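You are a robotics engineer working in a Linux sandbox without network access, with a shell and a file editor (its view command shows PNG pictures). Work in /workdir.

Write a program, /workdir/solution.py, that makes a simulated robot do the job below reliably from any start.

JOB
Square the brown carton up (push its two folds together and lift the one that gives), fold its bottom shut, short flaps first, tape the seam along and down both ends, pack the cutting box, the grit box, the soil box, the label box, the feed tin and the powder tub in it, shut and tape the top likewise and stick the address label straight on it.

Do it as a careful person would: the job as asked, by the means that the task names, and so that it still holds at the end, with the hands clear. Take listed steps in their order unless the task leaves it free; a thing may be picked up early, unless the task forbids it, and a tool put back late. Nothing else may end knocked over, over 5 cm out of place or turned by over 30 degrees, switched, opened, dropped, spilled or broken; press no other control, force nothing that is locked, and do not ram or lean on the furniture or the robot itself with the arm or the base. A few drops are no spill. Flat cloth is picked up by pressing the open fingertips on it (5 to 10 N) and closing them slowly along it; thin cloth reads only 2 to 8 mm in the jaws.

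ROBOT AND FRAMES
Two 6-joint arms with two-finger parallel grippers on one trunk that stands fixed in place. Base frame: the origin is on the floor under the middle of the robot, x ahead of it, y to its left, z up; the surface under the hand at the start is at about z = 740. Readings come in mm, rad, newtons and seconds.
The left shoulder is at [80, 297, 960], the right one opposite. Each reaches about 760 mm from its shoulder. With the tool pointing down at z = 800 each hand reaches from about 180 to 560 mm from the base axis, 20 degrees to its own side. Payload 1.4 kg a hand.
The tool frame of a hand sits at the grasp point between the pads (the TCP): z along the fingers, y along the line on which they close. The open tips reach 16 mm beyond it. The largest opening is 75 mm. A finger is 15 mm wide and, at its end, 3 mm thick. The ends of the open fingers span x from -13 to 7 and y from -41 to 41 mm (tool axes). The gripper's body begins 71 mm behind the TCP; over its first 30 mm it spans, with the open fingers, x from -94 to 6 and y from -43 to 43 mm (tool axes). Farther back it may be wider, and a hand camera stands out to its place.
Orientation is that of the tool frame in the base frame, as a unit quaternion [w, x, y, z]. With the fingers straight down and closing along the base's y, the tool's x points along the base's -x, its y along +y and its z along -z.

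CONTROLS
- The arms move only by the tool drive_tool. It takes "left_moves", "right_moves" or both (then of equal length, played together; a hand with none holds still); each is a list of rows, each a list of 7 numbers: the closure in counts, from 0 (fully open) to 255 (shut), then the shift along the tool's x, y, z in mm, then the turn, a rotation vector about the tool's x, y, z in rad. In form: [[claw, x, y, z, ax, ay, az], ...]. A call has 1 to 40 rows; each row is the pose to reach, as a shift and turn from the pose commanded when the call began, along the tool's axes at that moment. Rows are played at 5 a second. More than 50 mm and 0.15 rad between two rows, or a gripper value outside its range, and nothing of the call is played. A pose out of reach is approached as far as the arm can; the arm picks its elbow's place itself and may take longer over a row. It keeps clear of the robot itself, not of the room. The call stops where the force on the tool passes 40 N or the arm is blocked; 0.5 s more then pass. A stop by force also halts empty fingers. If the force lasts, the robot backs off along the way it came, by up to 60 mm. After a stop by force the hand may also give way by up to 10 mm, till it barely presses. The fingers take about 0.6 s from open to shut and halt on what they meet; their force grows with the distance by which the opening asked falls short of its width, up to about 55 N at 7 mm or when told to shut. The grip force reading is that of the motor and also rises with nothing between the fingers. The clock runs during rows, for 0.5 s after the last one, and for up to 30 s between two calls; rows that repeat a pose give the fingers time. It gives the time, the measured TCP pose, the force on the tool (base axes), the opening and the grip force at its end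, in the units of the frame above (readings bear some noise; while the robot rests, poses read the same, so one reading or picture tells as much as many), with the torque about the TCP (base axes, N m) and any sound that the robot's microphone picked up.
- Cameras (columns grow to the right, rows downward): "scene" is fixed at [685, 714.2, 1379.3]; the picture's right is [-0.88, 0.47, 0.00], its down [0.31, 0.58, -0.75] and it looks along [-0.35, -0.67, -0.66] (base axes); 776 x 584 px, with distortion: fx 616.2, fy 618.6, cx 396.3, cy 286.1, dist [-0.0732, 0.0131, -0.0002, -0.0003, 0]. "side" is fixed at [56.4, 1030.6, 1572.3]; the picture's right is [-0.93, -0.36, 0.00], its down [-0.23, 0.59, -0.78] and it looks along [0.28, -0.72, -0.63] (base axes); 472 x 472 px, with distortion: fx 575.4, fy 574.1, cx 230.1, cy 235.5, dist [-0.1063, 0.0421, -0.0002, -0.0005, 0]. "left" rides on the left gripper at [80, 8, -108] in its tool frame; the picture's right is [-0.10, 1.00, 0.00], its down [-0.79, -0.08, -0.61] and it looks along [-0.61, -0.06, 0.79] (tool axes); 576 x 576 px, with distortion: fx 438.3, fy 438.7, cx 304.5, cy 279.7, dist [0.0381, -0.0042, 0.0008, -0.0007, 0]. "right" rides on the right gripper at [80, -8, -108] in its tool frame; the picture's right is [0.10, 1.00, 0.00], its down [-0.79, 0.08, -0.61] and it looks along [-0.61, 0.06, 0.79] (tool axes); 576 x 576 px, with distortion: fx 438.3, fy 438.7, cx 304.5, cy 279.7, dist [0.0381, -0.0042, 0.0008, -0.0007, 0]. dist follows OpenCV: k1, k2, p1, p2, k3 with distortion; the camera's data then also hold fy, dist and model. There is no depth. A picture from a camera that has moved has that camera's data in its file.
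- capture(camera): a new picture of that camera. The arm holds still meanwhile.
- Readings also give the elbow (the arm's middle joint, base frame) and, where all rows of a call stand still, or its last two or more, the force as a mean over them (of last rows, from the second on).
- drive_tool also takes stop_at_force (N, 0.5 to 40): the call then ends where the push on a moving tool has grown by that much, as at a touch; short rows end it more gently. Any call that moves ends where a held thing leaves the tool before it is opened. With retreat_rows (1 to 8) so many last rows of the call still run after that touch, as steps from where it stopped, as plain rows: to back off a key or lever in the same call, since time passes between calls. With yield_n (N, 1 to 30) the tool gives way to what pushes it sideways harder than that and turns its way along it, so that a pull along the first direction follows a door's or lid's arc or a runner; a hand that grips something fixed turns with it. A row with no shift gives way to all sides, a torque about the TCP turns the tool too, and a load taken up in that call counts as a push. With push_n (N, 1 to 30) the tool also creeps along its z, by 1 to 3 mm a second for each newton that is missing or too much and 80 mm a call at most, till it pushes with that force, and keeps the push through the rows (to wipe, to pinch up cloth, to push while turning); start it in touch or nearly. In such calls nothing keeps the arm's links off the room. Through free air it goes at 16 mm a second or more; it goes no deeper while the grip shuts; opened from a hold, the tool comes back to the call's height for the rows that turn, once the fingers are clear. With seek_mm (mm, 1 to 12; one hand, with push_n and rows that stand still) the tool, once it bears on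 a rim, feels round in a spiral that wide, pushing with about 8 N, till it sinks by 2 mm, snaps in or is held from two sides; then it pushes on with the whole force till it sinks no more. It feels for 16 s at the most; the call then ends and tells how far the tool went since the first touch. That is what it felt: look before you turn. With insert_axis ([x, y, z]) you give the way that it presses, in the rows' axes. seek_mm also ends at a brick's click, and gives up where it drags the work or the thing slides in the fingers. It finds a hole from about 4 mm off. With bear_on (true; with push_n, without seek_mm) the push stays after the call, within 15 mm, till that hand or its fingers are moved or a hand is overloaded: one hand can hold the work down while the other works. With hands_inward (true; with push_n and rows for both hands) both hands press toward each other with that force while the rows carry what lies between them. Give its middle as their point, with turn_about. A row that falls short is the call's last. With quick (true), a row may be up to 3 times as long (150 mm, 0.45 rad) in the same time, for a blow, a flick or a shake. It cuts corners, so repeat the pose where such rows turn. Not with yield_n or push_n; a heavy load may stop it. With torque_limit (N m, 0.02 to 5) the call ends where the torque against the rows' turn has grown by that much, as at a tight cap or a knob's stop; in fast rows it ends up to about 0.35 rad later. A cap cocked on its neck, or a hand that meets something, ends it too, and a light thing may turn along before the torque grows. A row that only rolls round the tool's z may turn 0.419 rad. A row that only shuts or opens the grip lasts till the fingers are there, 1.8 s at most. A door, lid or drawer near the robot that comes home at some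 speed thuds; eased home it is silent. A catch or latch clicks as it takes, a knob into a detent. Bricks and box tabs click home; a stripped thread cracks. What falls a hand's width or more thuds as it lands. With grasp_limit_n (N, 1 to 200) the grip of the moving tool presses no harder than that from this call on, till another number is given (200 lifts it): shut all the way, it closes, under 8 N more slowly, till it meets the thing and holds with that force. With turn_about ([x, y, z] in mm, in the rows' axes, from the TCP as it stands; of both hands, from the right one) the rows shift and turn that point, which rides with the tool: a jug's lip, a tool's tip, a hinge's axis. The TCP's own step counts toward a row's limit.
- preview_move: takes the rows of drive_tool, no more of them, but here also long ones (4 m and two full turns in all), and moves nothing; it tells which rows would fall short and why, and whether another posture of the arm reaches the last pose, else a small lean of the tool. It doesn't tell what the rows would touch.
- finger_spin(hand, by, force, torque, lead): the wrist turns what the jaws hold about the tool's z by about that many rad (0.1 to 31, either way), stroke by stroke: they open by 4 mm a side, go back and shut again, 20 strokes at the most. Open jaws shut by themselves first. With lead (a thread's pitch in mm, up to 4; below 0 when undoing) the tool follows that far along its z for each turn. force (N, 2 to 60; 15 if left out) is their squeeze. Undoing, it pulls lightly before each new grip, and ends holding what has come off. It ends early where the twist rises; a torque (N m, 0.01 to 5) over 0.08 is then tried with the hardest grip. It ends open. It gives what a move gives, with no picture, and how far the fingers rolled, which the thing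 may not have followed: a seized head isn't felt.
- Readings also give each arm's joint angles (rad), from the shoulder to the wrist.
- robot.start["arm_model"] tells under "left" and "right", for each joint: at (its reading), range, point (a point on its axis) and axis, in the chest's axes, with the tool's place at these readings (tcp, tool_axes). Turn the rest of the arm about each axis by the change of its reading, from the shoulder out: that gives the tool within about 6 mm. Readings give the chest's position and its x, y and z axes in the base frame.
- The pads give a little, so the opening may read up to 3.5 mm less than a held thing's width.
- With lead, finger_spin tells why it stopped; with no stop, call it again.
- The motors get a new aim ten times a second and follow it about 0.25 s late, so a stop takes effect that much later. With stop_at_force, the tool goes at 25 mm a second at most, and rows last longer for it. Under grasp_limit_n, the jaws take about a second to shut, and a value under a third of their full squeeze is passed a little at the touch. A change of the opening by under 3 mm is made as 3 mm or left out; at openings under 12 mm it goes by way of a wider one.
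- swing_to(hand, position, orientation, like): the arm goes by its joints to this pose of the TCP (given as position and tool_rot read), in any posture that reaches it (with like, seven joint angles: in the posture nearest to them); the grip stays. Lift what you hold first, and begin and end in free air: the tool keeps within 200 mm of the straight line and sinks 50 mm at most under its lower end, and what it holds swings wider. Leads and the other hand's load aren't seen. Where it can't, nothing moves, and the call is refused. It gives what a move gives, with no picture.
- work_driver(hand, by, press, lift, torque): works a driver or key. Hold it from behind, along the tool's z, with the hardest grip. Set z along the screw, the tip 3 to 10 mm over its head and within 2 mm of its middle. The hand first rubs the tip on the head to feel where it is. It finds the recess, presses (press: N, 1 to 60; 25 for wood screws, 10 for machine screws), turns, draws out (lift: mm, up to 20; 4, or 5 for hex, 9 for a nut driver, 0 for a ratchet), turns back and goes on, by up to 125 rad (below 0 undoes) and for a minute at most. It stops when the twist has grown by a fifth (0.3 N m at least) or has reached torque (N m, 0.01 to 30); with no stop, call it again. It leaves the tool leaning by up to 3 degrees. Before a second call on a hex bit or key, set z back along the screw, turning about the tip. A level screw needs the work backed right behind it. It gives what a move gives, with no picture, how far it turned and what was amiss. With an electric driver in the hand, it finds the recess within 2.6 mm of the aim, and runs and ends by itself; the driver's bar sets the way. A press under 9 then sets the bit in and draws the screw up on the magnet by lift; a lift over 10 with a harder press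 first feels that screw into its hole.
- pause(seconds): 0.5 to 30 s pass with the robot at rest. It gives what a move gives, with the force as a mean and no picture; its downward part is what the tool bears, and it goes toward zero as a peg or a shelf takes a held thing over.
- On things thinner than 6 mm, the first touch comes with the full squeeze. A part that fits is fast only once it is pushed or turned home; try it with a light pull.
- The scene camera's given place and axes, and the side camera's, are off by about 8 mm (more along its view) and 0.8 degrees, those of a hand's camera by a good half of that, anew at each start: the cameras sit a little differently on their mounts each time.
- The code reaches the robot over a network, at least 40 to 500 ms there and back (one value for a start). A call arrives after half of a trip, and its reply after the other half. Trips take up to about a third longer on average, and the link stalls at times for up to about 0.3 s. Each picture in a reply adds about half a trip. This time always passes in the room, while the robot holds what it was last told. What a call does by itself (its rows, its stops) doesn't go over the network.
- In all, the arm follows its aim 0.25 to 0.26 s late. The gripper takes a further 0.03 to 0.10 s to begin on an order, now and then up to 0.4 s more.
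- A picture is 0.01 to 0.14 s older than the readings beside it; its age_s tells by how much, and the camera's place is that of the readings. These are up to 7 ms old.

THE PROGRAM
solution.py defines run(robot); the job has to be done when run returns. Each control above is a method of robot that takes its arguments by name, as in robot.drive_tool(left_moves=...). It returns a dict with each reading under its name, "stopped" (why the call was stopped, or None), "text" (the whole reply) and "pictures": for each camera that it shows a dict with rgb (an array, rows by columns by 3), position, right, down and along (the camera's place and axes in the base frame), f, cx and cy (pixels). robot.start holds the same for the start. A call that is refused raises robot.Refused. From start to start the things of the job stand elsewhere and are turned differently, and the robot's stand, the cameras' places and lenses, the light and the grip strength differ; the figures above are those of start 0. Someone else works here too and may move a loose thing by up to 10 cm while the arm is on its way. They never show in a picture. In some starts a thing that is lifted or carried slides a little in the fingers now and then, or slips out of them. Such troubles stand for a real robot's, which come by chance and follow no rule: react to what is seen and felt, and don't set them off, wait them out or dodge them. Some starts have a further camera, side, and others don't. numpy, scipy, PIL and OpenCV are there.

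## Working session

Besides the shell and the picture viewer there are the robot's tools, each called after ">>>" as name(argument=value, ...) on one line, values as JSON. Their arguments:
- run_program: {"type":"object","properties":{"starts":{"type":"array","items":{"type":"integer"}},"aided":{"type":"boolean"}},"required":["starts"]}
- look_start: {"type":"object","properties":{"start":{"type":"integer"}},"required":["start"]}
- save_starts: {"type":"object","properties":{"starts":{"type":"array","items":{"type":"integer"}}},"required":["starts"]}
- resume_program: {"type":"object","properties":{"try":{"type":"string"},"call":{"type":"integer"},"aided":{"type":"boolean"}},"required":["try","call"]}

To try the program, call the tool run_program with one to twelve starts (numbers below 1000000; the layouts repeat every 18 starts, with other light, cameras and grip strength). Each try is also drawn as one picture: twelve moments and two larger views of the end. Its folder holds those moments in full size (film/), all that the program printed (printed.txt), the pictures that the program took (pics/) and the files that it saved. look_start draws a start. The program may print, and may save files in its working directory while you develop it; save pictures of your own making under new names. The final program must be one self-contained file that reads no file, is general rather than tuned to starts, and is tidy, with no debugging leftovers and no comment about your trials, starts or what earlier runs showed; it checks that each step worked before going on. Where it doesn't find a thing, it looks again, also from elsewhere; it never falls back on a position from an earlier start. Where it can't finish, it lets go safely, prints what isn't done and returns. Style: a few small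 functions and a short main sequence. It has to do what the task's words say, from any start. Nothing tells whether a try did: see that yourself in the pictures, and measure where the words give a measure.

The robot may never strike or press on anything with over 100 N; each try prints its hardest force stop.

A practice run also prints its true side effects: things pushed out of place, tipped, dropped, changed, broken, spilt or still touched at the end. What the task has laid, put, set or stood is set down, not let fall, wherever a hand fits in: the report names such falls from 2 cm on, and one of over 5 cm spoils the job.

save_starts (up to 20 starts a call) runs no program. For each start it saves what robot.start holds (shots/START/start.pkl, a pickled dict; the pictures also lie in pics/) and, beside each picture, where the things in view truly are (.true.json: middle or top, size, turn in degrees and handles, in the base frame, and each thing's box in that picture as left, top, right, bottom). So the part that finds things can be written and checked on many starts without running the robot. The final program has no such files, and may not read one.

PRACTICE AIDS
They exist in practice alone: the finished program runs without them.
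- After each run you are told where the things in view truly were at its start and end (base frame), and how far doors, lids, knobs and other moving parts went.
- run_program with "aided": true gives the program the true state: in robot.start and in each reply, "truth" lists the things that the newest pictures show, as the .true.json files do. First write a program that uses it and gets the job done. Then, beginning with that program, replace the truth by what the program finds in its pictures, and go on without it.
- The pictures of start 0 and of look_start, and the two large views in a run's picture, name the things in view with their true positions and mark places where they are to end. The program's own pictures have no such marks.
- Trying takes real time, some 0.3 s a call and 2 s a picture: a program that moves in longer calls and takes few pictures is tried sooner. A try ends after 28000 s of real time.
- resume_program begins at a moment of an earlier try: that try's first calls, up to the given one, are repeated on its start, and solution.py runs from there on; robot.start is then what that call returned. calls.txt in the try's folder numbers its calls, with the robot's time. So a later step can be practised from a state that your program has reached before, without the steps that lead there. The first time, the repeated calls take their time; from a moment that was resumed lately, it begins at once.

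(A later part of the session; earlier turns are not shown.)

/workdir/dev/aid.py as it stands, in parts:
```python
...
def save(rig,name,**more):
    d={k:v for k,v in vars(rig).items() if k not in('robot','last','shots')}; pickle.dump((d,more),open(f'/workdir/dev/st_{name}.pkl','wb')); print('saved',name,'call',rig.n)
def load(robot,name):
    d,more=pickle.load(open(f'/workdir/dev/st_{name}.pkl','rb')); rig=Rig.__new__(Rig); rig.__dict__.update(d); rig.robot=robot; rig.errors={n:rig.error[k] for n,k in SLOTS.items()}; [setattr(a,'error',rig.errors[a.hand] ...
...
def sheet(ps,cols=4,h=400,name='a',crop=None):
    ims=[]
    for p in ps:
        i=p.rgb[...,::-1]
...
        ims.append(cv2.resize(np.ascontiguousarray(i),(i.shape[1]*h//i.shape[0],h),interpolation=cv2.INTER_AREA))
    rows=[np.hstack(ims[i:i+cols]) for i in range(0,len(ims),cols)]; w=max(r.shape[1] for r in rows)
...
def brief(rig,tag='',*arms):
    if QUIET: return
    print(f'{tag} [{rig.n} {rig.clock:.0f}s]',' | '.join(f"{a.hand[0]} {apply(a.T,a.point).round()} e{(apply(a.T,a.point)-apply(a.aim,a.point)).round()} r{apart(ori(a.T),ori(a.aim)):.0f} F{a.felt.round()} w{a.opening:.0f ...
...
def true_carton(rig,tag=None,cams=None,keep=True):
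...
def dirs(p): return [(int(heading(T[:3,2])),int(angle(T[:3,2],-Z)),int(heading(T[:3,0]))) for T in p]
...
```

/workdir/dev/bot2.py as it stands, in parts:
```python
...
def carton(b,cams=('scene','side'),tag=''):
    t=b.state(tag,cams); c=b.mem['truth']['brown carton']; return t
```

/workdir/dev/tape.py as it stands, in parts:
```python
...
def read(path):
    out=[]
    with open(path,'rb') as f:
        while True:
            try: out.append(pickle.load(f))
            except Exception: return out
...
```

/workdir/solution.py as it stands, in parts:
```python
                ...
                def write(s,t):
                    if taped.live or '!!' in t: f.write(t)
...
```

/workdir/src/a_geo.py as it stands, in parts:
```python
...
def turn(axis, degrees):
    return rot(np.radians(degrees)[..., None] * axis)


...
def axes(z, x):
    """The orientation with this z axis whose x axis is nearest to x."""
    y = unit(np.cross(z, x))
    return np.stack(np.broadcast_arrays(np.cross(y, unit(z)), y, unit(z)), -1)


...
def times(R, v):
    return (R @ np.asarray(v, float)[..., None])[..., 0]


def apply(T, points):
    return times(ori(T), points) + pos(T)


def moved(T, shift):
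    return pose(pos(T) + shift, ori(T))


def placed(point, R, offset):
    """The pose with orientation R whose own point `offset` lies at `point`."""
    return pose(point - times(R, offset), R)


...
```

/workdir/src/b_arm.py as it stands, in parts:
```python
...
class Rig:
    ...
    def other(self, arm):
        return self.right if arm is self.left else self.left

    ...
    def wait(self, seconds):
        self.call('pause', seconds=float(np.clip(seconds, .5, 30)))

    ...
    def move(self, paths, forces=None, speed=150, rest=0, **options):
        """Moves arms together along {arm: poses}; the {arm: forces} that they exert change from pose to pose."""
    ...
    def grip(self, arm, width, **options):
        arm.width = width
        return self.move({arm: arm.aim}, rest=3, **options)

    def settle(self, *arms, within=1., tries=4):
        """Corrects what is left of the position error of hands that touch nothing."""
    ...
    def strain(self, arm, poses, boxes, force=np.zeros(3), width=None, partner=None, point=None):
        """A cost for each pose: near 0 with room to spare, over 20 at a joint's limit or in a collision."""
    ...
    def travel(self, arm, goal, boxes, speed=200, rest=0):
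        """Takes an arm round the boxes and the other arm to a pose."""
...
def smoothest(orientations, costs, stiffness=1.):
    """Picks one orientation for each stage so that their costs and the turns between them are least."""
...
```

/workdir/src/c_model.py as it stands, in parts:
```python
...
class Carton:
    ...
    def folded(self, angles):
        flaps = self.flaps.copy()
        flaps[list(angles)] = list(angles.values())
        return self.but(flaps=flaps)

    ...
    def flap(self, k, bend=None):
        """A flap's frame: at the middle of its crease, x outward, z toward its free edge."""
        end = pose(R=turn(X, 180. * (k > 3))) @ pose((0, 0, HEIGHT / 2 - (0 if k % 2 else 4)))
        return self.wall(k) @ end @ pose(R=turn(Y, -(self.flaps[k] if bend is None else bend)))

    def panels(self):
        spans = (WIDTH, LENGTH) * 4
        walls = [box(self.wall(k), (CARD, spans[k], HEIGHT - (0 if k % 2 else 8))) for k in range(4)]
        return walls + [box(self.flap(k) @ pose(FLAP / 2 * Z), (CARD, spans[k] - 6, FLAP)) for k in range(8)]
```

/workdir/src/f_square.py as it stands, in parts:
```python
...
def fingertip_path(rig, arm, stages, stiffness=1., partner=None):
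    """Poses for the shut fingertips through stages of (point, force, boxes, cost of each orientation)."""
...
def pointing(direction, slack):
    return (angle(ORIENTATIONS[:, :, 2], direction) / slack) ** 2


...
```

```bash
cd /workdir; cat src/d_calib.py src/f_square.py src/g_turn.py
```

```text
# ---------------------------------------------------------------- cameras, and what they tell about the arms' errors

def nudge(x):
    return pose(x[..., :3], rot(x[..., 3:6]))


class Shot:
    """A picture with the place of its camera."""

    def __init__(self, rig, name, picture):
        self.name, self.rgb, self.error = name, picture['rgb'], rig.errors[name]
        self.K = A([[picture['f'], 0, picture['cx']], [0, picture.get('fy', picture['f']), picture['cy']], [0, 0, 1]])
        self.dist = A(picture.get('dist', [0] * 5), float)
        self.seat = pose(picture['position'], np.column_stack([picture[k] for k in ('right', 'down', 'along')]))
        if name in HANDS:
            arm = getattr(rig, name)
            self.q, self.seat, self.opening = arm.bent, inv(arm.read) @ self.seat, arm.opening
        self.T = self.place(self.error)

    def place(self, error):
        if self.name not in HANDS:
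            return self.seat @ nudge(error)
        return moved(links(self.name, self.q + error[..., :6])[-1], error[..., 6:9]) @ nudge(error[..., 9:]) @ self.seat

    def rays(self, pixels):
        flat = cv2.undistortPoints(A(pixels, float).reshape(-1, 1, 2), self.K, self.dist).reshape(-1, 2)
        return np.c_[flat, np.ones(len(flat))]

    def project(self, points):
        """Pixels of points; those behind the camera or far to its side come out beyond the picture."""
        x, y, z = np.moveaxis((points - pos(self.T)) @ ori(self.T), -1, 0)
        x, y = np.clip([x / np.maximum(z, 1), y / np.maximum(z, 1)], -1.2, 1.2)
        (k1, k2, p1, p2, k3), r = self.dist, x * x + y * y
        radial = 1 + r * (k1 + r * (k2 + r * k3))
        bent = np.stack([x * radial + 2 * p1 * x * y + p2 * (r + 2 * x * x), y * radial + 2 * p2 * x * y + p1 * (r + 2 * y * y)], -1)
        return np.where(z[..., None] > 1, bent * np.diag(self.K)[:2] + self.K[:2, 2], -99)

    def on_level(self, pixels, height):
        ways = self.rays(pixels) @ ori(self.T).T
        return pos(self.T) + ways * ((height - self.T[2, 3]) / np.minimum(ways[:, 2], -1e-3))[:, None]


def find_features(shots):
    sift = cv2.SIFT_create(1500, contrastThreshold=.02)
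    for s in shots:
        mask = np.full(s.rgb.shape[:2], 255, np.uint8)
        if s.name in HANDS:
            fingers = np.percentile([t.rgb.mean(2) for t in shots if t.name == s.name], 85, axis=0) < 100
            fingers[:200], fingers[480:] = False, True
            mask[ndimage.maximum_filter(fingers, 15)] = 0
        points, looks = sift.detectAndCompute(cv2.cvtColor(s.rgb, cv2.COLOR_RGB2GRAY), mask)
        s.spots, s.looks = s.rays(A([p.pt for p in points]) - .25), np.sqrt(looks / looks.sum(1, keepdims=True))


def cross_rays(origins, ways, groups):
    """For each group of rays the point nearest to them all."""
    across = EYE - unit(ways)[:, :, None] * unit(ways)[:, None]
    left, right = np.zeros((groups.max() + 1, 3, 3)), np.zeros((groups.max() + 1, 3))
    np.add.at(left, groups, across)
    np.add.at(right, groups, times(across, origins))
    return times(inv(left + 1e-7 * EYE), right)


def look_alikes(s, t):
    gaps = np.sqrt(np.maximum(2 - 2 * s.looks @ t.looks.T, 0))
    best, two = gaps.argmin(1), np.partition(gaps, 1, axis=1)
    mine = np.flatnonzero((gaps.argmin(0)[best] == np.arange(len(best))) & (two[:, 0] < np.minimum(.8 * two[:, 1], .5)))
    return mine, best[mine]


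def tracks(shots, matches, tolerance):
    """Features seen in three or more shots, as arrays of shot, feature and ray."""
    firsts, pairs = np.cumsum([0] + [len(s.spots) for s in shots]), []
    for (i, j), (a, b) in matches.items():
        if len(a) < 8:
            continue
        s, t = shots[i], shots[j]
        ways = np.vstack([s.spots[a] @ ori(s.T).T, t.spots[b] @ ori(t.T).T])
        origins, groups = np.repeat([pos(s.T), pos(t.T)], len(a), 0), np.tile(np.arange(len(a)), 2)
        points = cross_rays(origins, ways, groups)
        good = (angle(points[groups] - origins, ways).reshape(2, -1).max(0) < tolerance)
        good &= (points[:, 2] > 600) & (points[:, 0] > 150) & (np.abs(points).max(1) < 1300)
        a, b = a[good], b[good]
        if tolerance > 1:
            agreed = cv2.findEssentialMat(s.spots[a, :2], t.spots[b, :2], EYE, cv2.RANSAC, .999, .002)[1] if len(a) > 14 else None
            if agreed is None or agreed.sum() < 15:
                continue
            a, b = a[agreed[:, 0] > 0], b[agreed[:, 0] > 0]
        pairs.append(np.c_[firsts[i] + a, firsts[j] + b])
    if not pairs:
        raise Failed('the cameras find nothing to go by')
    pairs = np.vstack(pairs)
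    graph = sparse.coo_matrix((np.ones(len(pairs)), pairs.T), shape=(firsts[-1],) * 2)
    group, shot = sparse.csgraph.connected_components(graph, directed=False)[1], np.repeat(np.arange(len(shots)), np.diff(firsts))
    sizes = np.bincount(group)
    good = ((sizes >= 3) & (np.bincount(np.unique(np.c_[group, shot], axis=0)[:, 0]) == sizes))[group]
    return shot[good], np.unique(group[good], return_inverse=True)[1], np.vstack([s.spots for s in shots])[good]


ARM_DOUBT = np.r_[np.radians([1.5, 1.5, 1.5, 3, 3, 3]), [7] * 3, [3.5] * 3, [.007] * 3]
DOUBT = np.r_[ARM_DOUBT, ARM_DOUBT, np.tile([10] * 3 + [.014] * 3, 2)]
SLOTS = {'left': slice(0, 15), 'right': slice(15, 30), 'scene': slice(30, 36), 'side': slice(36, 42)}


LEVELS = TABLE + A([0, 12, 24, 38, 40, 75])     # the table, the flat carton, the boxes' tops, the label
LEVEL_DOUBT = A([1.5, 3, 1.2, 1.2, 1.2, 1.5])


def levels_of(points):
    """For each feature the known level surface that it lies on, and how sure that is."""
    tilts = A(list(itertools.product(np.arange(-.036, .037, .004), np.arange(-.018, .019, .003), np.arange(-18, 19))))
    heights = np.c_[points[:, :2] - (450, 100), np.ones(len(points))]
    near = np.exp(-((np.arange(700, 860)[:, None] + .5 - LEVELS) / (LEVEL_DOUBT + .8)) ** 2 / 2) / (LEVEL_DOUBT + .8)
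    crowd = (norm(points[:, None] - points) < 30).sum(1)
    bins = np.clip(points[:, 2] + tilts @ heights.T - 700, 0, 159).astype(int)
    best = (near.max(1)[bins] @ crowd ** -.5 * np.exp(-norm(tilts / (.09, .04, 45)) ** 2)).argmax()
    print('   level', tilts[best] * (1000, 1000, 1))  # DEV
    level = near.argmax(1)[bins[best]]
    return LEVELS[level], (near.max(1)[bins[best]] > .15) / LEVEL_DOUBT[level] ** 2 / crowd ** .5


def adjust(shots, errors, seen, scales, level=False):
    """Bundle adjustment of the arms' and cameras' errors, with some slack for each shot."""
    shot, spot, rays = seen
    count, places = len(shots), A([s.T for s in shots])
    points = cross_rays(pos(places)[shot], times(ori(places)[shot], rays), spot)
    stiff = np.r_[DOUBT, np.concatenate([np.repeat([.8, .002] if s.name in HANDS else [.05, 1e-4], 3) for s in shots])] ** -2.
    chain = np.hstack([np.zeros((6 * count, 42)), np.eye(6 * count)])
    heights, sure = levels_of(points) if level else (0, 0)
    for scale in scales:
        slack = []
        for i, s in enumerate(shots):
            due, near = s.place(s.error), s.place(s.error + 1e-4 * np.eye(len(s.error)))
            chain[6 * i:6 * i + 6, SLOTS[s.name]] = np.c_[pos(near) - pos(due), rotvec(ori(near) @ ori(due).T)].T / 1e-4
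            slack += [pos(places[i]) - pos(due), rotvec(ori(places[i]) @ ori(due).T)]
        back, arms = ori(places)[shot].swapaxes(1, 2), points[spot] - pos(places)[shot]
        local = times(back, arms)
        depth = np.maximum(local[:, 2:], 20)
        miss = 440 * (rays - local / depth)[:, :2]
        by_point = 440 / depth[..., None] * (back[:, :2] - (local / depth)[:, :2, None] * back[:, 2:])
        by_shot = np.concatenate([-by_point, by_point @ skew(arms)], 2)
        weight = (1 / (1 + (miss ** 2).sum(1) / scale ** 2) / max(.7, scale / 3) ** 2)[:, None, None]
        shot_side, point_side = by_shot.swapaxes(1, 2) * weight, by_point.swapaxes(1, 2) * weight
        U, u, V, v = np.zeros((count, 6, 6)), np.zeros((count, 6)), np.zeros((len(points), 3, 3)), np.zeros(points.shape)
        for total, index, part in ((U, shot, shot_side @ by_shot), (u, shot, times(shot_side, miss)),
                                   (V, spot, point_side @ by_point), (v, spot, times(point_side, miss))):
            np.add.at(total, index, part)
        V[:, 2, 2] += sure
        v[:, 2] += sure * (heights - points[:, 2])
        V, W = inv(V + 1e-4 * EYE), np.zeros((count, len(points), 6, 3))
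        W[shot, spot] = shot_side @ by_point
        WV, W = (M.swapaxes(1, 2).reshape(6 * count, -1) for M in (W @ V, W))
        step = np.linalg.solve(chain.T @ (sparse.block_diag(U).toarray() - WV @ W.T) @ chain + np.diag(stiff),
                               chain.T @ (u.ravel() - WV @ v.ravel()) - stiff * np.concatenate([errors, *slack]))
        errors += step[:42]
        shifts = (chain @ step).reshape(-1, 6)
        points += times(V, v - (W.T @ shifts.ravel()).reshape(-1, 3))
        places = pose(pos(places) + shifts[:, :3], rot(shifts[:, 3:]) @ ori(places))
    for s, T in zip(shots, places):
        s.T = T
    sound = norm(miss) < 1
    print('   adjust', len(points), np.median(norm(miss)).round(2), np.bincount(shot[sound], minlength=count))  # DEV
    return points[(np.bincount(spot[sound], minlength=len(points)) >= 3) & (V[:, 2, 2] < 2)]  # DEV


def calibrate(rig, shots):
    find_features(shots)
    matches = {(i, j): look_alikes(shots[i], shots[j]) for i, j in itertools.combinations(range(len(shots)), 2)}
    adjust(shots, rig.error, tracks(shots, matches, 5), (30, 15, 8, 4, 2, 1, 1))
    seen = tracks(shots, matches, .2)
    adjust(shots, rig.error, seen, (4, 2, 1, .7))
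    return adjust(shots, rig.error, seen, (4, 2, 1, .7, .7), level=True)


SURVEY = {'left': ((6, 23, 97, 75, -13, -91), (22, 34, 98, 74, -58, -88), (24, -2, 149, 24, -59, -93),
                   (-17, -24, 123, 72, 18, -103), (-56, 16, 105, 31, 1, -69), (-39, 48, 53, 75, 20, 36),
                   (-15, 16, 92, 70, -17, 80), (29, -18, 114, 69, -12, 79), (-23, -21, 156, -3, 28, 92),
                   (-41, 6, 137, 14, 57, 106), (-63, -3, 133, 56, 57, 101), (-52, 31, 103, 64, 53, 66)),
          'right': ((52, -22, 134, 38, -3, 85), (0, -9, 147, 3, 34, 82), (-29, 14, 134, 39, 68, 83),
                    (-22, 26, 86, 73, 1, 79), (33, 14, 118, 65, -50, -74), (64, 3, 134, 14, -46, -72),
                    (59, 15, 122, -5, -25, -106), (47, 43, 78, 65, -62, -56), (41, 28, 68, 66, 15, -91),
                    (49, 41, 44, 75, -16, -51), (21, 32, 88, 60, 47, 36), (43, 27, 78, 64, -20, 86))}


def park(rig, arm, boxes):
    rig.travel(arm, links(arm.hand, np.radians([12 * arm.side, -35, 112, 70, 0, 0]))[-1], boxes, speed=260)


def survey(rig):
    """Pictures of the table from all cameras, with the hands in many postures well above it."""
    unknown, shots = [box(pose((450, 0, 790)), (900, 1600, 140)), box(pose((780, 0, 900)), (400, 1600, 400))], []
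    park(rig, rig.left, unknown)
    for arm in (rig.right, rig.left):
        for q in np.radians(SURVEY[arm.hand]):
            rig.travel(arm, links(arm.hand, q)[-1], unknown, speed=260, rest=1)
            shots.append(rig.shoot(arm.hand))
        park(rig, arm, unknown)
    return shots + [rig.shoot(name) for name in rig.fixed]

# ---------------------------------------------------------------- squaring up

TIP_CORNERS = A([(x, y, 16) for x in (-8, 6) for y in (-3, 3)], float)


def lying(fold, across, corner, tilt=0.):
    """The carton with its left fold at `fold`, opened to `corner` and tipped to the left by `tilt`."""
    R = axes(np.cross(across, Z), across) @ turn(Z, tilt)
    return Carton(pose(fold + R @ (LENGTH / 2 * X + WIDTH / 2 * A([cos(corner), sin(corner), 0])), R), corner)


def folds(carton):
    """The left and the right fold of a lying carton."""
    half = LENGTH / 2 * X + WIDTH / 2 * A([cos(carton.corner), sin(carton.corner), 0])
    return apply(carton.T, -half), apply(carton.T, half)


def leading_edge(R, way):
    """The point of the shut fingertips that is foremost along a way."""
    ahead = TIP_CORNERS @ times(R.swapaxes(-1, -2), way)[..., None]
    weights = np.exp(2 * (ahead - ahead.max(-2, keepdims=True)))
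    return (weights * TIP_CORNERS).sum(-2) / weights.sum(-2)


def fingertip_path(rig, arm, stages, stiffness=1., partner=None):
    """Poses for the shut fingertips through stages of (point, force, boxes, cost of each orientation)."""
    costs = []
    for i, (point, force, boxes, liking) in enumerate(stages):
        cost, fair = liking + 100., liking < 25
        cost[fair] = liking[fair] + rig.strain(arm, placed(point, ORIENTATIONS[fair], TIP), boxes, force, 0,
                                               False if partner is None else partner[i], TIP)
        costs.append(cost)
    turns, rig.worst = smoothest(ORIENTATIONS, costs, stiffness)
    return placed(A([s[0] for s in stages]), turns, TIP)


def pointing(direction, slack):
    return (angle(ORIENTATIONS[:, :, 2], direction) / slack) ** 2


def poking(way, height):
    """How ill each orientation suits a poke at a height, with the fingertips on the table."""
    edge = times(ORIENTATIONS, leading_edge(ORIENTATIONS, way))
    rise = edge[:, 2] - (ORIENTATIONS[:, 2] @ TIP_CORNERS.T).min(-1)
    behind = times(ORIENTATIONS, leading_edge(ORIENTATIONS, way)) @ way - (ORIENTATIONS @ A([(-17, -6, 0), (-17, 6, 0), (6, -6, 0), (6, 6, 0)]).T).transpose(0, 2, 1).dot(way).max(-1)
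    return ((rise - height) / .7) ** 2 + np.maximum(0, 4 - behind) ** 2


def elbow_room(flat, room):
    """The shift of the flat carton that leaves room for the fingers at its folds and for it to rise."""
    shifts = A([(x, y, 0) for x in range(-70, 71, 10) for y in range(-90, 91, 10)], float)
    grid = A([(x, 0, z) for x in np.linspace(-205, 205, 15) for z in np.linspace(-137, 137, 11)], float)
    pokes = A([(x, 0, z) for x in (-225, 225) for z in (-30, 0, 30)], float)
    cost = norm(shifts) / 40 + (np.maximum(0, np.abs(flat.T[0, 3] + shifts[:, 0] - 400) - 30) / 60) ** 2
    for points, need in ((grid, 16), (pokes, 28)):
        points = apply(flat.T, points) * (1, 1, 0) + (TABLE + 20) * Z
        free = clearance(points + shifts[:, None], room, table=False).min(1)
        cost += (np.maximum(0, need - free) / 5) ** 2
    return shifts[cost.argmin()]


def drag(rig, flat, shift, room):
    """Slides the flat carton with a fingertip on its middle."""
    arm, top = rig.right, pos(flat.T) * [1, 1, 0] + (TABLE + 13) * Z
    path = fingertip_path(rig, arm, [(p, -6 * Z, room + flat.panels(), pointing(-Z, 30)) for p in (top, top + shift)], 20)
    arm.width, arm.point = 0, TIP
    rig.travel(arm, moved(path[0], 25 * Z), room + flat.panels())
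    rig.move({arm: path[[0, 0, 1, 1]]}, {arm: [0 * Z, -6 * Z, -6 * Z + 3 * unit(shift), 0 * Z]}, speed=50)
    rig.move({arm: moved(path[1], 40 * Z)})


def open_up(rig, flat, room):
    """Pushes the folds together and lifts the right one until the carton is about square."""
    left, right = rig.arms
    start, across = folds(flat)[0], unit(flat.T[:3, 0] * [1, 1, 0])
    corners = (2, 12, 25, 40, 55, 72, 88)
    stages = [lying(start + across * WIDTH * max(0, cos(25) - cos(c)), across, c) for c in corners]
    near, far = np.moveaxis(A([folds(c) for c in stages]), 1, 0)
    push = A([22, 18, 9, 8, 8, 7, 5])[:, None] * unit(near - far)
    push -= A([0, 3, 4, 4, 4, 5, 7])[:, None] * A([cos(c) * across + sin(c) * Z for c in corners])
    resist = -(push @ across)[:, None] * across - A([3, 2, 0, 0, 0, 0, 0])[:, None] * Z
    near += A([-1, -1, 3, 8, 13, 16, 18])[:, None] * Z + A([0, 0, 0, 3, 2, 0, -4])[:, None] * across
    far[0, 2] = TABLE + 5
    likes = [poking(across, 3.8)] * 2 + [pointing(across - Z, 30)] * 5
    held = fingertip_path(rig, left, [(p, f, room + c.panels(), k) for p, f, c, k in zip(near, resist, stages, likes)], 3)
    likes = [poking(-across, 10.)] * 2 + [pointing(-across * k - Z, 15) for k in (.8, .8, .7, .6, .4)]
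    lifted = fingertip_path(rig, right, [(p, f, room + c.panels(), k) for p, f, c, k in zip(far, push, stages, likes)], 3)
    for arm, path, way in ((left, held, across), (right, lifted, -across)):
        arm.width, arm.point = 0, leading_edge(ori(path[0]), way)
        rig.travel(arm, moved(path[0], 25 * Z - 10 * way), room + flat.panels())
    rig.move({left: moved(held[0], -8 * across), right: moved(lifted[0], 12 * across)}, speed=60)
    rig.move({left: left.aim, right: right.aim}, {left: -1.5 * Z, right: -1.5 * Z}); brief(rig, 'down')  # DEV
    far[0, 2] = TABLE + 10
    lifted = placed(far, ori(lifted), right.point)
    rig.move({left: held[0], right: lifted[0]}, {left: 4 * across - 2 * Z, right: -4 * across - 2 * Z}, speed=30); brief(rig, 'in')  # DEV
    rig.move({left: held[0], right: lifted[0]}, {left: resist[0], right: push[0]}); brief(rig, 'squeeze')  # DEV
    rig.move({left: held[1], right: lifted[1]}, {left: resist[1], right: push[1]}, speed=25); brief(rig, 'lift')  # DEV
    rig.move({left: held[2:], right: lifted[2:]}, {left: resist[2:], right: push[2:]}, speed=50); brief(rig, 'up')  # DEV
    rig.move({left: moved(left.aim, 30 * Z - 30 * across), right: right.aim}, {left: 0 * Z, right: -12 * Z - 2 * across}, speed=50)
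    brief(rig, 'alone')  # DEV


def over_bend(rig, carton, room, seconds):
    """Presses the carton past square until it lies on its left wall, holds it there and lets it spring back."""
    left, right = rig.arms
    start, across = folds(carton)[0], unit(carton.T[:3, 0] * [1, 1, 0])
    plan = ((carton.corner, 0, 0), (112, 0, 0), (135, 0, 0), (135, 22, 20), (135, 45, 40), (120, 60, 40), (105, 75, 40), (88, 92, 40))
    stages = [lying(start + slide * across, across, corner, tilt) for corner, tilt, slide in plan]
    points = [apply(c.wall(1), (CARD / 2, LENGTH / 2 - 85, 0)) for c in stages]
    forces = A([(-1, 7), (-1, 7), (0, 7), (1, 7), (2, 7), (1, 3), (.5, .5), (0, 0)]) @ A([across, -Z])
    path = fingertip_path(rig, left, [(p, f, room + c.panels(), pointing(-c.wall(1)[:3, 0], 40)) for p, f, c in zip(points, forces, stages)])
    left.point = TIP
    rig.travel(left, moved(path[0], 25 * Z), room + carton.panels())
    rig.move({left: [path[0]] * 2}, {left: [0 * Z, forces[0]]}, speed=50); brief(rig, 'on top')  # DEV
    rig.move({left: path[1], right: [moved(right.aim, 5 * across)]}, {left: forces[1], right: 0 * Z}, speed=50)
    rig.move({right: moved(right.aim, 50 * across + 60 * Z)})  # DEV
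    rig.move({left: path[2:5]}, {left: forces[2:5]}, speed=70); brief(rig, 'bent')  # DEV
    rig.wait(seconds)
    rig.move({left: path[5:]}, {left: forces[5:]}, speed=50); brief(rig, 'rel')  # DEV
    rig.move({left: moved(left.aim, 25 * Z - 40 * across)})
    return stages[-1].but(corner=90.)


# ---------------------------------------------------------------- turning the carton between both hands

SQUEEZE = 7.


def wall_hold(rig, arm, stages, room):
    """The best way for a hand to bear on its long wall through the stages: with spread tips that steer, and with shut ones."""
    k = 1 if stages[0].T[1, 1] * arm.side > 0 else 3
    walls = A([c.wall(k) @ pose(CARD / 2 * X) for c in stages])
    boxes = [room + [box(c.T, (LENGTH + 7, WIDTH + 7, HEIGHT + 2 * FLAP))] for c in stages]
    forces = -SQUEEZE * walls[:, :3, 0]
    leans, spins = np.arange(-40, 41, 10), np.arange(0, 360, 15)
    local = turn(X, spins)[:, None] @ axes(-X, Z) @ turn(Y, leans)
    costs = A([rig.strain(arm, placed(pos(w), (ori(w) @ local).reshape(-1, 3, 3), TIP), b, f, 70, False, TIP).reshape(len(spins), -1)
               for w, b, f in zip(walls, boxes, forces)]) + (leans / 40) ** 2
    spin = (costs.min(2).max(0) + costs.min(2).mean(0)).argmin()
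    turns, worst = smoothest(local[spin], costs[:, spin], 30)
    spread = Record(path=placed(pos(walls), ori(walls) @ turns, TIP), cost=worst, width=70, forces=forces)
    print('   spread', arm.hand, round(worst, 1), spins[spin], [int(angle(R[:, 2], -X)) for R in turns])  # DEV
    if worst < 4:
        return [spread]
    path = fingertip_path(rig, arm, [(pos(w), f, b, pointing(f, 35)) for w, b, f in zip(walls, boxes, forces)], 3)
    return [spread, Record(path=path, cost=4 + rig.worst, width=0, forces=forces)]


def somersault(carton, place, degrees):
    """Stages from a carton on the table to one turned head over heels that stands at a place (a level frame)."""
    stages = [carton]
    level = pose(pos(carton.T), axes(Z, np.cross(carton.T[:3, 1] * np.sign(carton.T[1, 1]), Z)))
    own = ori(level).T @ ori(carton.T)
    parts = np.linspace(0, 1, int(abs(degrees) / 22) + 1)
    for part, lift in [(p, 28) for p in parts] + [(1, -1)]:
        frame = between(level, place, part)
        R = ori(frame) @ turn(Y, part * degrees) @ own
        height = np.abs(R[2]) @ (LENGTH / 2 + CARD, WIDTH / 2 + CARD, HEIGHT / 2 + FLAP)
        stages.append(carton.but(T=pose((*pos(frame)[:2], TABLE + height + lift), R)))
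    return stages


def carry(rig, stages, room):
    """Squeezes the carton between both hands and takes it through the stages."""
    pairs = [p for p in itertools.product(*[wall_hold(rig, arm, stages, room) for arm in rig.arms]) if p[0].width or p[1].width]
    holds = dict(zip(rig.arms, min(pairs, key=lambda p: p[0].cost + p[1].cost)))
    for arm, hold in holds.items():
        arm.width, arm.point = hold.width, TIP
        rig.travel(arm, moved(hold.path[0], -22 * unit(hold.forces[0])), room + stages[0].panels())
    rig.move({a: moved(h.path[0], -6 * unit(h.forces[0])) for a, h in holds.items()}, speed=50)
    rig.settle(*rig.arms, within=1.5, tries=2)
    rig.move({a: h.path[[0, 0]] for a, h in holds.items()}, {a: [0 * Z, h.forces[0]] for a, h in holds.items()}, speed=30, rest=2)
    brief(rig, 'squeezed')  # DEV
    for i in range(1, len(stages) - 1):
        rig.move({a: h.path[i] for a, h in holds.items()}, {a: h.forces[i] for a, h in holds.items()}, speed=70); c = true_carton(rig, None, keep=False)  # DEV
        print('     ', [apply(inv(c.wall(k)), apply(a.T, TIP)).round().tolist() for a, k in zip(rig.arms, (1, 3))], round(c.corner), round(c.T[2, 3]))  # DEV
    rig.move({a: h.path[[-1, -1]] for a, h in holds.items()}, {a: [h.forces[-1], 0 * Z] for a, h in holds.items()}, speed=30)
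    rig.move({a: moved(a.aim, -30 * unit(h.forces[-1])) for a, h in holds.items()}, speed=60)
```

```bash
cd /workdir; cat solution.py dev/lib.py dev/aid.py dev/tape.py dev/fl.py dev/exp.py; ls; ls tries | tail -20; nproc
```

```text
import sys; sys.path.insert(0,'/workdir/dev')
def run(robot):
    import contextlib, traceback, os, tape
    with open(f'/workdir/dev/log_{os.getpid()}.txt','a',buffering=1) as f, contextlib.redirect_stdout(f):
        try:
            import exp
            taped=tape.Taped(robot,getattr(exp,'REPLAY',True))
            class Out:
                def write(s,t):
                    if taped.live or '!!' in t: f.write(t)
                def flush(s): pass
            with contextlib.redirect_stdout(Out()): exp.run(taped)
        except Exception: traceback.print_exc(file=f)
import glob,pickle,time,os
for f in sorted(glob.glob('/workdir/src/[a-y]_*.py')): exec(compile(open(f).read(),f,'exec'))
np.set_printoptions(precision=1,suppress=True,linewidth=170)
exec(compile(open('/workdir/dev/aid.py').read(),'aid.py','exec'))
# practice helpers
QUIET=False
_call=Rig.call
def call(s,name,**k):
    s.n=getattr(s,'n',0)+1; r=_call(s,name,**k); s.last=r
    for t in r.get('truth',[]) if r.get('pictures') else []: s.__dict__.setdefault('truth',{})[t['name'].replace('brown carton ','')]=dict(t,n=s.n)
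    if name=='drive_tool':
        extra=[l for l in r['text'].split('\n') if not l.startswith(('left_','right_','chest','clock','stops so far','left joints','right joints'))]
        if extra: print('  >',s.n,str(extra)[:130],[(a.felt.round().tolist(),np.degrees(joints(a.hand,a.read)[0]).round().tolist()) for a in s.arms if a.hand+' hand' in str(extra)])
    return r
Rig.call=call
def save(rig,name,**more):
    d={k:v for k,v in vars(rig).items() if k not in('robot','last','shots')}; pickle.dump((d,more),open(f'/workdir/dev/st_{name}.pkl','wb')); print('saved',name,'call',rig.n)
def load(robot,name):
    d,more=pickle.load(open(f'/workdir/dev/st_{name}.pkl','rb')); rig=Rig.__new__(Rig); rig.__dict__.update(d); rig.robot=robot; rig.errors={n:rig.error[k] for n,k in SLOTS.items()}; [setattr(a,'error',rig.errors[a.hand]) for a in rig.arms]; rig.take(robot.start); return rig,Record(**more)
def begin(robot,key=None):
    if key: robot.start['pictures']={'scene':{'position':[0]},'side':0}
    rig=Rig(robot); rig.truth={t['name'].replace('brown carton ',''):dict(t,n=0) for t in robot.start.get('truth',[])}
    c=key or rig.truth['brown carton']['centre']; rig.error[:]=np.load(f'/workdir/dev/cal_{int(c[0])}_{int(c[1])}.npy'); rig.error[30:]=0
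    rig.key=int(round(robot.start['pictures']['scene']['position'][0]*10))
    from_shots=pickle.load(open(f'/workdir/dev/tr_{int(c[0])}_{int(c[1])}.pkl','rb'))
    for k,v in from_shots.items(): rig.truth.setdefault(k,dict(v,n=0))
    for a in rig.arms: a.aim=a.T
    return rig
def truth_of(s):
    import json; t={}
    for f in glob.glob(f'/workdir/shots/{s}/pics/*.true.json'): t.update({x['name'].replace('brown carton ',''):x for x in json.load(open(f))['things']})
    return t
def snap(rig,c):
    p=rig.shoot(c); rig.__dict__.setdefault('shots',[]).append(p); return p
def sheet(ps,cols=4,h=400,name='a',crop=None):
    ims=[]
    for p in ps:
        i=p.rgb[...,::-1]
        if crop and p.name in crop: x0,y0,x1,y1=crop[p.name]; i=i[y0:y1,x0:x1]
        ims.append(cv2.resize(np.ascontiguousarray(i),(i.shape[1]*h//i.shape[0],h),interpolation=cv2.INTER_AREA))
    rows=[np.hstack(ims[i:i+cols]) for i in range(0,len(ims),cols)]; w=max(r.shape[1] for r in rows)
    os.makedirs('/workdir/pics',exist_ok=True); cv2.imwrite(f'/workdir/pics/{name}.png',np.vstack([np.pad(r,((0,0),(0,w-r.shape[1]),(0,0))) for r in rows]))
def brief(rig,tag='',*arms):
    if QUIET: return
    print(f'{tag} [{rig.n} {rig.clock:.0f}s]',' | '.join(f"{a.hand[0]} {apply(a.T,a.point).round()} e{(apply(a.T,a.point)-apply(a.aim,a.point)).round()} r{apart(ori(a.T),ori(a.aim)):.0f} F{a.felt.round()} w{a.opening:.0f}" for a in arms or rig.arms))
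def truth_carton(t,like=None):
    """z toward the bottom end, x along A->D"""
    th=[v['now'] if k!='back wall' else 180-v['now'] for k,v in t.items() if k.endswith('wall')]
    th=np.mean(th) if th else like.corner if like else 2
    c=Carton(pose(),th); P=[];Q=[]
    for k,n in enumerate(('right','back','left','front')):
        key=n+' wall' if n!='front' else 'brown carton'
        if key in t: P.append(pos(c.wall(k))); Q.append(t[key]['centre'])
        for j,e in ((k,'bottom'),(k+4,'top')):
            if f'{n} {e} flap' in t:
                v=t[f'{n} {e} flap']; c.flaps[j]=v['now']; P+=[pos(c.flap(j)),apply(c.flap(j),43*Z)]; Q+=[v['pivot'],v['centre']]
    P,Q=A(P),A(Q); R=Rotation.align_vectors(Q-Q.mean(0),P-P.mean(0))[0].as_matrix(); c.T=pose(Q.mean(0)-R@P.mean(0),R); return c
def true_carton(rig,tag=None,cams=None,keep=True):
    n=rig.n; cams=rig.fixed if cams is None else cams
    for c in cams: snap(rig,c)
    if not keep: del rig.shots[-len(cams):]
    t={k:v for k,v in rig.truth.items() if v['n']>n or not cams}; c=truth_carton(t)
    for j in range(8):
        k=('right','back','left','front')[j%4]+(' bottom flap',' top flap')[j//4]
        if k not in t and k in rig.truth: c.flaps[j]=rig.truth[k]['now']
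    if tag is not None: print(f'{tag} [{rig.n} {rig.clock:.0f}s] at',pos(c.T).round(),'x',(100*c.T[:3,0]).round(),'z',(100*c.T[:3,2]).round(),f'corner {c.corner:.0f}',c.flaps.round())
    return c
def true_boxes(rig,skip=()):
    out=[]
    for k,t in rig.truth.items():
        if k in skip or 'size' not in t or 'centre' not in t or k=='brown carton': continue
        R=turn(Z,float(t['yaw']))
        if k=='address label': out.append(box(pose(A(t['centre'])-38*Z,R),(100,120,76)))
        elif k=='leaflet': out.append(box(pose(t['centre'],R@turn(X,-28.)),(420,6,300)))
        else: out.append(box(pose(t['centre'],R),t['size']))
    return out

def begin_survey(robot):
    rig=Rig(robot); rig.truth={t['name'].replace('brown carton ',''):dict(t,n=0) for t in robot.start.get('truth',[])}
    rig.key=int(round(robot.start['pictures']['scene']['position'][0]*10)); shots=survey(rig); c=rig.truth['brown carton']['centre']
    rig.layout=[i for i in range(18) if norm(A(truth_of(i).get('brown carton',{'centre':0})['centre'])-c)<2]; print('key',rig.key,'layout',rig.layout)
    pickle.dump((shots,rig.truth,rig.error),open(f'/workdir/dev/sv_{rig.key}.pkl','wb')); calibrate(rig,shots)
    np.save(f'/workdir/dev/cal_{int(c[0])}_{int(c[1])}.npy',rig.error); pickle.dump(rig.truth,open(f'/workdir/dev/tr_{int(c[0])}_{int(c[1])}.pkl','wb'))
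    for a in rig.arms: a.aim=a.T
    return rig
def dirs(p): return [(int(heading(T[:3,2])),int(angle(T[:3,2],-Z)),int(heading(T[:3,0]))) for T in p]
def dummy(name):
    d,more=pickle.load(open(f'/workdir/dev/st_{name}.pkl','rb')); rig=Rig.__new__(Rig); rig.__dict__.update(d); rig.errors={n:rig.error[k] for n,k in SLOTS.items()}; [setattr(a,'error',rig.errors[a.hand]) for a in rig.arms]; return rig,Record(**more)
"""Records every call; on a resumed try, replays the recorded calls so that the program gets back to that moment."""
import pickle,glob,os,time,cv2,numpy as np
def pack(r):
    if not isinstance(r,dict) or not r.get('pictures'): return r
    return {**r,'pictures':{k:{**p,'rgb':cv2.imencode('.png',p['rgb'],[cv2.IMWRITE_PNG_COMPRESSION,1])[1]} for k,p in r['pictures'].items()}}
def unpack(r):
    if not isinstance(r,dict) or not r.get('pictures'): return r
    return {**r,'pictures':{k:{**p,'rgb':cv2.imdecode(p['rgb'],1)} for k,p in r['pictures'].items()}}
def read(path):
    out=[]
    with open(path,'rb') as f:
        while True:
            try: out.append(pickle.load(f))
            except Exception: return out
def mark(r): return repr([r.get(k) for k in('clock','left_position','right_position')]) if isinstance(r,dict) else ''
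def same(a,b):
    if a.keys()!=b.keys(): return False
    for k in a:
        if k.endswith('moves'):
            if np.shape(a[k])!=np.shape(b[k]) or np.abs(np.array(a[k])-b[k]).max()>.5: return False
    return True
class End(BaseException): pass
class Taped:
    def __init__(s,robot,replay=True,old=None,name=None):
        s.robot=robot; s.Refused=getattr(robot,'Refused',KeyError); s.old=old or []; s.i=0; s.live=not old
        if robot is not None and robot.start.get('clock',0)>0 and replay:
            m=mark(robot.start)
            for f in sorted(glob.glob('/workdir/dev/tapes/*.idx'),key=os.path.getmtime)[::-1]:
                L=open(f).read().split('\n')
                if m in L: s.old=read(f[:-4]+'.pkl')[:L.index(m)+1]; s.live=False; break
            else: raise RuntimeError('no tape')
        s.start=unpack(s.old[0][2]) if s.old else robot.start
        if robot is not None:
            s.name=time.strftime('%H%M%S')+f"_{int(round(s.start['pictures']['scene']['position'][0]*10)) if 'scene' in s.start.get('pictures',{}) else 0}"
            s.f=open(f'/workdir/dev/tapes/{s.name}.pkl','wb'); s.g=open(f'/workdir/dev/tapes/{s.name}.idx','w'); print('tape',s.name,'replays',max(0,len(s.old)-1))
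            for e in s.old or [('start',{},pack(robot.start))]: s.put(e)
    def put(s,e): pickle.dump(e,s.f); s.f.flush(); s.g.write(mark(e[2])+'\n'); s.g.flush()
    def __getattr__(s,name):
        def call(**k):
            s.i+=1
            if s.i<len(s.old):
                n,a,r=s.old[s.i]
                if n!=name: raise RuntimeError(f'replay differs at {s.i}: {n} was, {name} now')
                if not same(a,k): print('!! replay differs at',s.i,flush=True)
                if isinstance(r,str): raise s.Refused(r)
                s.live=s.i==len(s.old)-1; return unpack(r)
            if s.robot is None: raise End
            try: r=getattr(s.robot,name)(**k)
            except s.Refused as e: s.put((name,k,str(e))); raise
            s.put((name,k,pack(r))); return r
        return call
from lib import *
def pair(rig,c,ks,angles,radii,room,push=2.,off=25):
    st={}
    for arm,k in zip(rig.arms,ks):
        st[arm]=[]; arm.width=0; arm.point=TIP
        for a,r in zip(angles,radii):
            cc=c.folded({j:a for j in ks}); F=cc.flap(k); side=F[:3,1]*np.sign(F[1,1])*arm.side*off*(abs(F[1,1])>.5)
            st[arm].append((apply(F,(CARD/2,0,r))+side,-push*F[:3,0],room+cc.panels(),pointing(unit(-F[:3,0]-1.2*Z-.7*arm.side*Y),45)))
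    L,R=rig.arms; pl=fingertip_path(rig,L,st[L])
    for _ in range(2):
        pr=fingertip_path(rig,R,st[R],partner=pl); w=rig.worst; pl=fingertip_path(rig,L,st[L],partner=pr)
    print('paths',ks,round(rig.worst,1),dirs(pl),round(w,1),dirs(pr))
    return {L:pl,R:pr},{a:A([s[1] for s in st[a]]) for a in st}
if __name__=='__main__':
    rig,m=dummy('short')
    for ks in ((0,2),(2,0)): pair(rig,m.c,ks,(-3,20,45,70,95,125),(72,70,66,62,58,52),m.room)
    pair(rig,m.c,(1,3),(-3,20,45,70,90),(72,70,66,62,58),m.room)
from fl import *
REPLAY=False
def run(robot):
    rig,m=load(robot,'short2'); room=m.room; c=m.c; P={};F={}
    for arm,k in zip(rig.arms,(1,3)):
        W=c.wall(k); n=W[:3,0]; arm.width=0; arm.point=TIP
        P[arm]=fingertip_path(rig,arm,[(apply(W,(CARD/2,0,z)),-12*n,room+c.panels(),pointing(-n-.5*Z,20)) for z in (45,-40)],50); F[arm]=-n; print(dirs(P[arm]))
        rig.travel(arm,moved(P[arm][0],20*n),room+c.panels())
    def slide(force,off):
        rig.move({a:moved(P[a][0],-off*F[a]) for a in P},{a:0*Z for a in P}); rig.move({a:moved(P[a][0],-off*F[a]) for a in P},{a:force*F[a] for a in P})
        for u in (0,.2,.4,.6,.8,1):
            rig.move({a:moved(between(*P[a],u),-off*F[a]) for a in P},speed=30,rest=2)
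            print(force,u,[((apply(a.T,TIP)-apply(a.aim,TIP)).round().tolist(),a.felt.round(1).tolist()) for a in P])
        rig.move({a:[a.aim,moved(a.aim,-20*F[a])] for a in P},{a:0*Z for a in P}); rig.move({a:moved(P[a][0],-20*F[a]) for a in P})
    slide(0,20); slide(15,0); true_carton(rig,'end')
dev
pics
runs
shots
solution.py
src
start0
tab.py
2ls: cannot access 'tries': No such file or directory
```

View /workdir/start0/pics/000_scene.png

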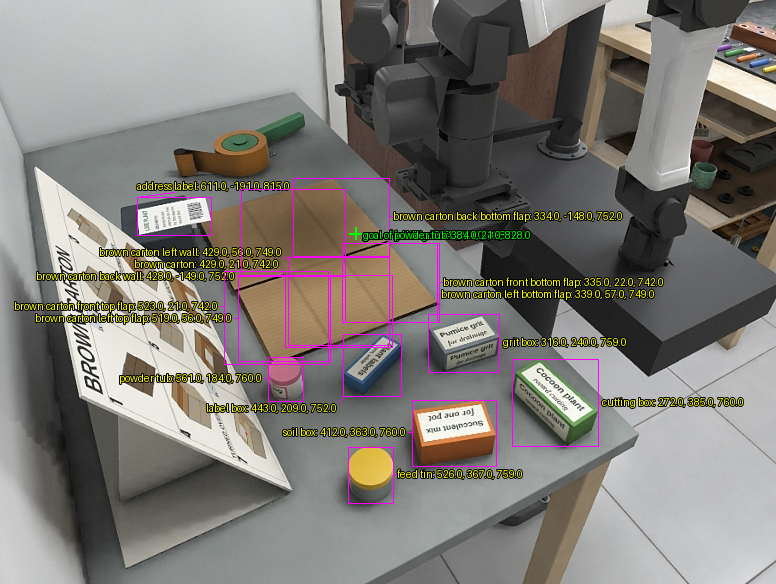

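```bash
cd /workdir; ls runs | tail -8; ls runs/044_start0; python3 - <<'E'
import json
t=json.load(open('/workdir/shots/0/pics/000_scene.true.json'))
for x in t['things']:
    if 'flap' in x['name'] and 'left bottom' in x['name'] or 'carton' not in x['name']: print({k:v for k,v in x.items() if k!='box'})
E
sed -n '1,200p' dev/rob.py | head -5; tail -3 runs/044_start0/calls.txt | cut -c1-200
```

```text
040_start23
040_start24
041_start0
042_start0
043_start0
044_start0
045_start0
046_start0
calls.txt
film
film.png
pics
printed.txt
solution.py
{'name': 'cutting box', 'centre': [272.0, 385.0, 760.0], 'size': [105.0, 44.0, 40.0], 'yaw': 95.0, 'tilt': 0, 'foot_top_z': [740.0, 780.0]}
{'name': 'grit box', 'centre': [316.0, 240.0, 759.0], 'size': [85.0, 52.0, 38.0], 'yaw': 174.0, 'tilt': 0, 'foot_top_z': [740.0, 778.0]}
{'name': 'soil box', 'centre': [412.0, 363.0, 760.0], 'size': [90.0, 54.0, 40.0], 'yaw': -18.0, 'tilt': 0, 'foot_top_z': [740.0, 780.0]}
{'name': 'label box', 'centre': [443.0, 209.0, 752.0], 'size': [90.0, 34.0, 24.0], 'yaw': 26.0, 'tilt': 0, 'foot_top_z': [740.0, 764.0]}
{'name': 'feed tin', 'centre': [526.0, 367.0, 759.0], 'size': [51.0, 51.0, 38.0], 'yaw': 14.0, 'tilt': 0, 'foot_top_z': [740.0, 778.0]}
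{'name': 'powder tub', 'centre': [561.0, 184.0, 760.0], 'size': [43.0, 43.0, 40.0], 'yaw': 93.0, 'tilt': 0, 'foot_top_z': [740.0, 780.0]}
{'name': 'address label', 'centre': [611.0, -191.0, 815.0], 'size': [76.0, 114.0, 0.0], 'yaw': -98.0, 'tilt': 0, 'foot_top_z': [814.0, 816.0]}
{'name': 'brown carton left bottom flap', 'centre': [339.0, 57.0, 749.0], 'handles': [[304.0, 30.0, 750.0]], 'moves': 'turns', 'axis': [-0.01, -1.0, 0.03], 'pivot': [383.0, 57.0, 749.0], 'now': 0.0, 'shut_open': [90.0, 0.0]}
from kin import *
import pickle, cv2, os
np.set_printoptions(precision=1,suppress=True,linewidth=170)
H=('left','right')
def between(T0,T1,f): return pose(T0[:3,3]+f*(T1[:3,3]-T0[:3,3]),T0[:3,:3]@rot(f*rv(T0[:3,:3].T@T1[:3,:3])))
146 257.5 s drive_tool
147 257.6 s capture
148 257.8 s capture
```

```bash
cd /workdir; python3 - <<'E'
import re
s=open('src/f_square.py').read()
old=s[s.index('def fingertip_path'):s.index('def pointing')]
new='''def fingertip_path(rig, arm, stages, stiffness=1., partner=None, turns=ORIENTATIONS, width=0, point=TIP):
    """Poses for the fingertips through stages of (place, force, boxes, cost of each orientation)."""
    costs = []
    for i, (place, force, boxes, liking) in enumerate(stages):
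        liking = liking + np.zeros(len(turns))
        cost, fair = liking + 100., liking < 25
        cost[fair] = liking[fair] + rig.strain(arm, placed(place, turns[fair], point), boxes, force, width,
                                               False if partner is None else partner[i], point)
        costs.append(cost)
    turns, rig.worst = smoothest(turns, costs, stiffness)
    return placed(A([s[0] for s in stages]), turns, point)


'''
open('src/f_square.py','w').write(s.replace(old,new))
E
cat > src/h_shut.py <<'E'


# ---------------------------------------------------------------- folding an end shut

def level_jaws(closing, leans):
    """Orientations that point down, close along the given level directions and lean round them."""
    closing = np.reshape(closing, (-1, 1, 3))
    z = times(rot(np.radians(leans)[:, None] * closing), -Z)
    return np.concatenate([axes(z, np.cross(way * closing, z)).reshape(-1, 3, 3) for way in (1, -1)])


def flap_stages(carton, k, plan, room, others=(), along=0., liking=None):
    """Stages for a fingertip that folds a flap by a plan of (bend, distance from the crease, force)."""
    stages = []
    for bend, radius, force in plan:
        now = carton.folded({j: bend for j in (k, *others)})
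        F = now.flap(k)
        stages.append((apply(F, (CARD / 2, 0, radius)) + along * carton.T[:3, 0], -force * F[:3, 0], room + now.panels(),
                       pointing(-F[:3, 0] - 1.2 * Z, 45) if liking is None else liking))
    return stages


def forces_of(stages):
    return A([s[1] for s in stages])


def fold_short_flaps(rig, carton, room, bend):
    """Both hands press the short flaps in past flat and hold them there until the creases have set."""
    plan = [(carton.flaps[[0, 2]].min() - 12, 72, 0), (20, 72, 2), (45, 70, 4), (70, 66, 5), (95, 62, 5), (bend, 58, 5)]
    plan = plan[:1] + [p for p in plan[1:] if p[0] > plan[0][0] + 15]
    options = []
    for ks in ((0, 2), (2, 0)):
        stages = {arm: flap_stages(carton, k, plan, room, ks) for arm, k in zip(rig.arms, ks)}
        paths, worst = {}, []
        for arm in rig.arms * 2:
            paths[arm] = fingertip_path(rig, arm, stages[arm], partner=paths.get(rig.other(arm)))
            worst.append(rig.worst)
        options.append((max(worst[2:]), paths, stages))
        print('  short', ks, np.round(worst, 1), [dirs(p) for p in paths.values()])  # DEV
    _, paths, stages = min(options, key=lambda o: o[0])
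    for arm in rig.arms:
        arm.width, arm.point = 0, TIP
        rig.travel(arm, paths[arm][0], room + carton.panels())
    rig.move(paths, {arm: forces_of(stages[arm]) for arm in rig.arms}, speed=60)
    rig.wait(10); true_carton(rig, 'short held')  # DEV
    back = slice(len(plan) - 2, max(0, len(plan) - 5), -1)
    rig.move({arm: paths[arm][back] for arm in rig.arms}, {arm: 0 * Z for arm in rig.arms}, speed=80)
    return carton.folded({0: bend - 48, 2: bend - 48})


def fold_first_long_flap(rig, carton, room):
    """The left hand spreads its fingers between the short flaps and holds them flat while the right folds a long flap over them."""
    left, right = rig.arms
    along, rim, flat = carton.T[:3, 0], HEIGHT / 2 - 4, carton.folded({0: 90, 2: 90})
    heights = rim + FLAP * cos(carton.flaps[0]) - 15, rim - 17
    boxes = [room + c.panels()[:4] + c.panels()[5:8:2] for c in (carton, carton.folded({3: 50}))]
    wedge = fingertip_path(rig, left, [(apply(carton.T, (0, 40, z)), 0 * Z, b, 0) for z, b in zip(heights, boxes)], 99,
                           turns=level_jaws(along, np.arange(-40, 41, 5)), width=70)
    print('  wedge', round(rig.worst, 1), dirs(wedge))  # DEV
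    clear = moved(wedge[0], 110 * Z + 40 * carton.T[:3, 1])
    stages = flap_stages(flat, 3, ((-12, 72, 0), (20, 72, 2), (48, 70, 4), (70, 64, 5), (90, 56, 6)), room, along=-25)
    path = fingertip_path(rig, right, stages, partner=[wedge[1]] * 3 + [clear] * 2)
    print('  right', round(rig.worst, 1), dirs(path))  # DEV
    rig.travel(right, path[0], room + carton.panels())
    left.width = 30
    rig.travel(left, moved(wedge[0], 35 * Z), room + carton.panels())
    rig.move({left: wedge[0]}, speed=60)
    rig.settle(left, within=2, tries=2); brief(rig, 'in gap')  # DEV
    rig.grip(left, 75, grasp_limit_n=12); brief(rig, 'spread')  # DEV
    rig.move({left: wedge[1]}, {left: -2 * Z}, speed=40); brief(rig, 'down'); true_carton(rig, 'wedged', ['scene', 'left'])  # DEV
    rig.move({right: path[1:3]}, {right: forces_of(stages)[1:3]}, speed=60); true_carton(rig, 'half')  # DEV
    rig.grip(left, 40, grasp_limit_n=200)
    rig.move({left: [wedge[0], clear]}, {left: 0 * Z})
    rig.move({right: path[3:]}, {right: forces_of(stages)[3:]}, speed=60); true_carton(rig, 'first')  # DEV
    return flat.folded({3: 90})


def fold_second_long_flap(rig, carton, room):
    """The left hand folds the other long flap and ends with a finger on each; the right hand lets go."""
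    left, right = rig.arms
    plan, options = ((-12, 72, 0), (20, 72, 2), (45, 70, 4), (70, 66, 5), (90, 63, 7)), []
    for swing in (0, 20, 40):
        closing, width = carton.T[:3, :3] @ turn(Z, -swing) @ Y, 46 / cos(swing)
        turns = level_jaws(closing, np.arange(-50, 51, 10))
        for half in (turns[:len(turns) // 2], turns[len(turns) // 2:]):
            point = TIP + np.sign(half[0][:, 1] @ closing) * (width / 2 + 1) * Y
            stages = flap_stages(carton, 1, plan, room, along=35, liking=0)
            path = fingertip_path(rig, left, stages, 5, [right.aim] * len(plan), half, width, point)
            options.append((rig.worst, path, width, point))
    print('  second', [round(o[0], 1) for o in options])  # DEV
    _, path, left.width, left.point = min(options, key=lambda o: o[0])
    print('  second', dirs(path), left.width)  # DEV
    rig.travel(left, path[0], room + carton.panels())
    rig.move({left: path[1:]}, {left: forces_of(stages)[1:]}, speed=60); true_carton(rig, 'second')  # DEV
    left.point = TIP
    rig.move({left: left.aim, right: right.aim}, {left: -13 * Z, right: 0 * Z})
    rig.move({right: moved(right.aim, 30 * Z - 40 * right.aim[:3, 2])})
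    return carton.folded({1: 90})
E
cat > dev/exp.py <<'E'
from lib import *
REPLAY=False
def run(robot):
    rig,m=load(robot,'short2'); room=m.room; c=true_carton(rig,'start'); print(c.T.round(2))
    c=fold_first_long_flap(rig,c,room)
    c=fold_second_long_flap(rig,c,room); brief(rig,'held'); true_carton(rig,'held'); save(rig,'held',c=c,room=room)
    sheet(rig.shots[2:],4,380,crop={'scene':(130,40,560,400)})
E
rm -f dev/log*
```

```text
(no output)
```

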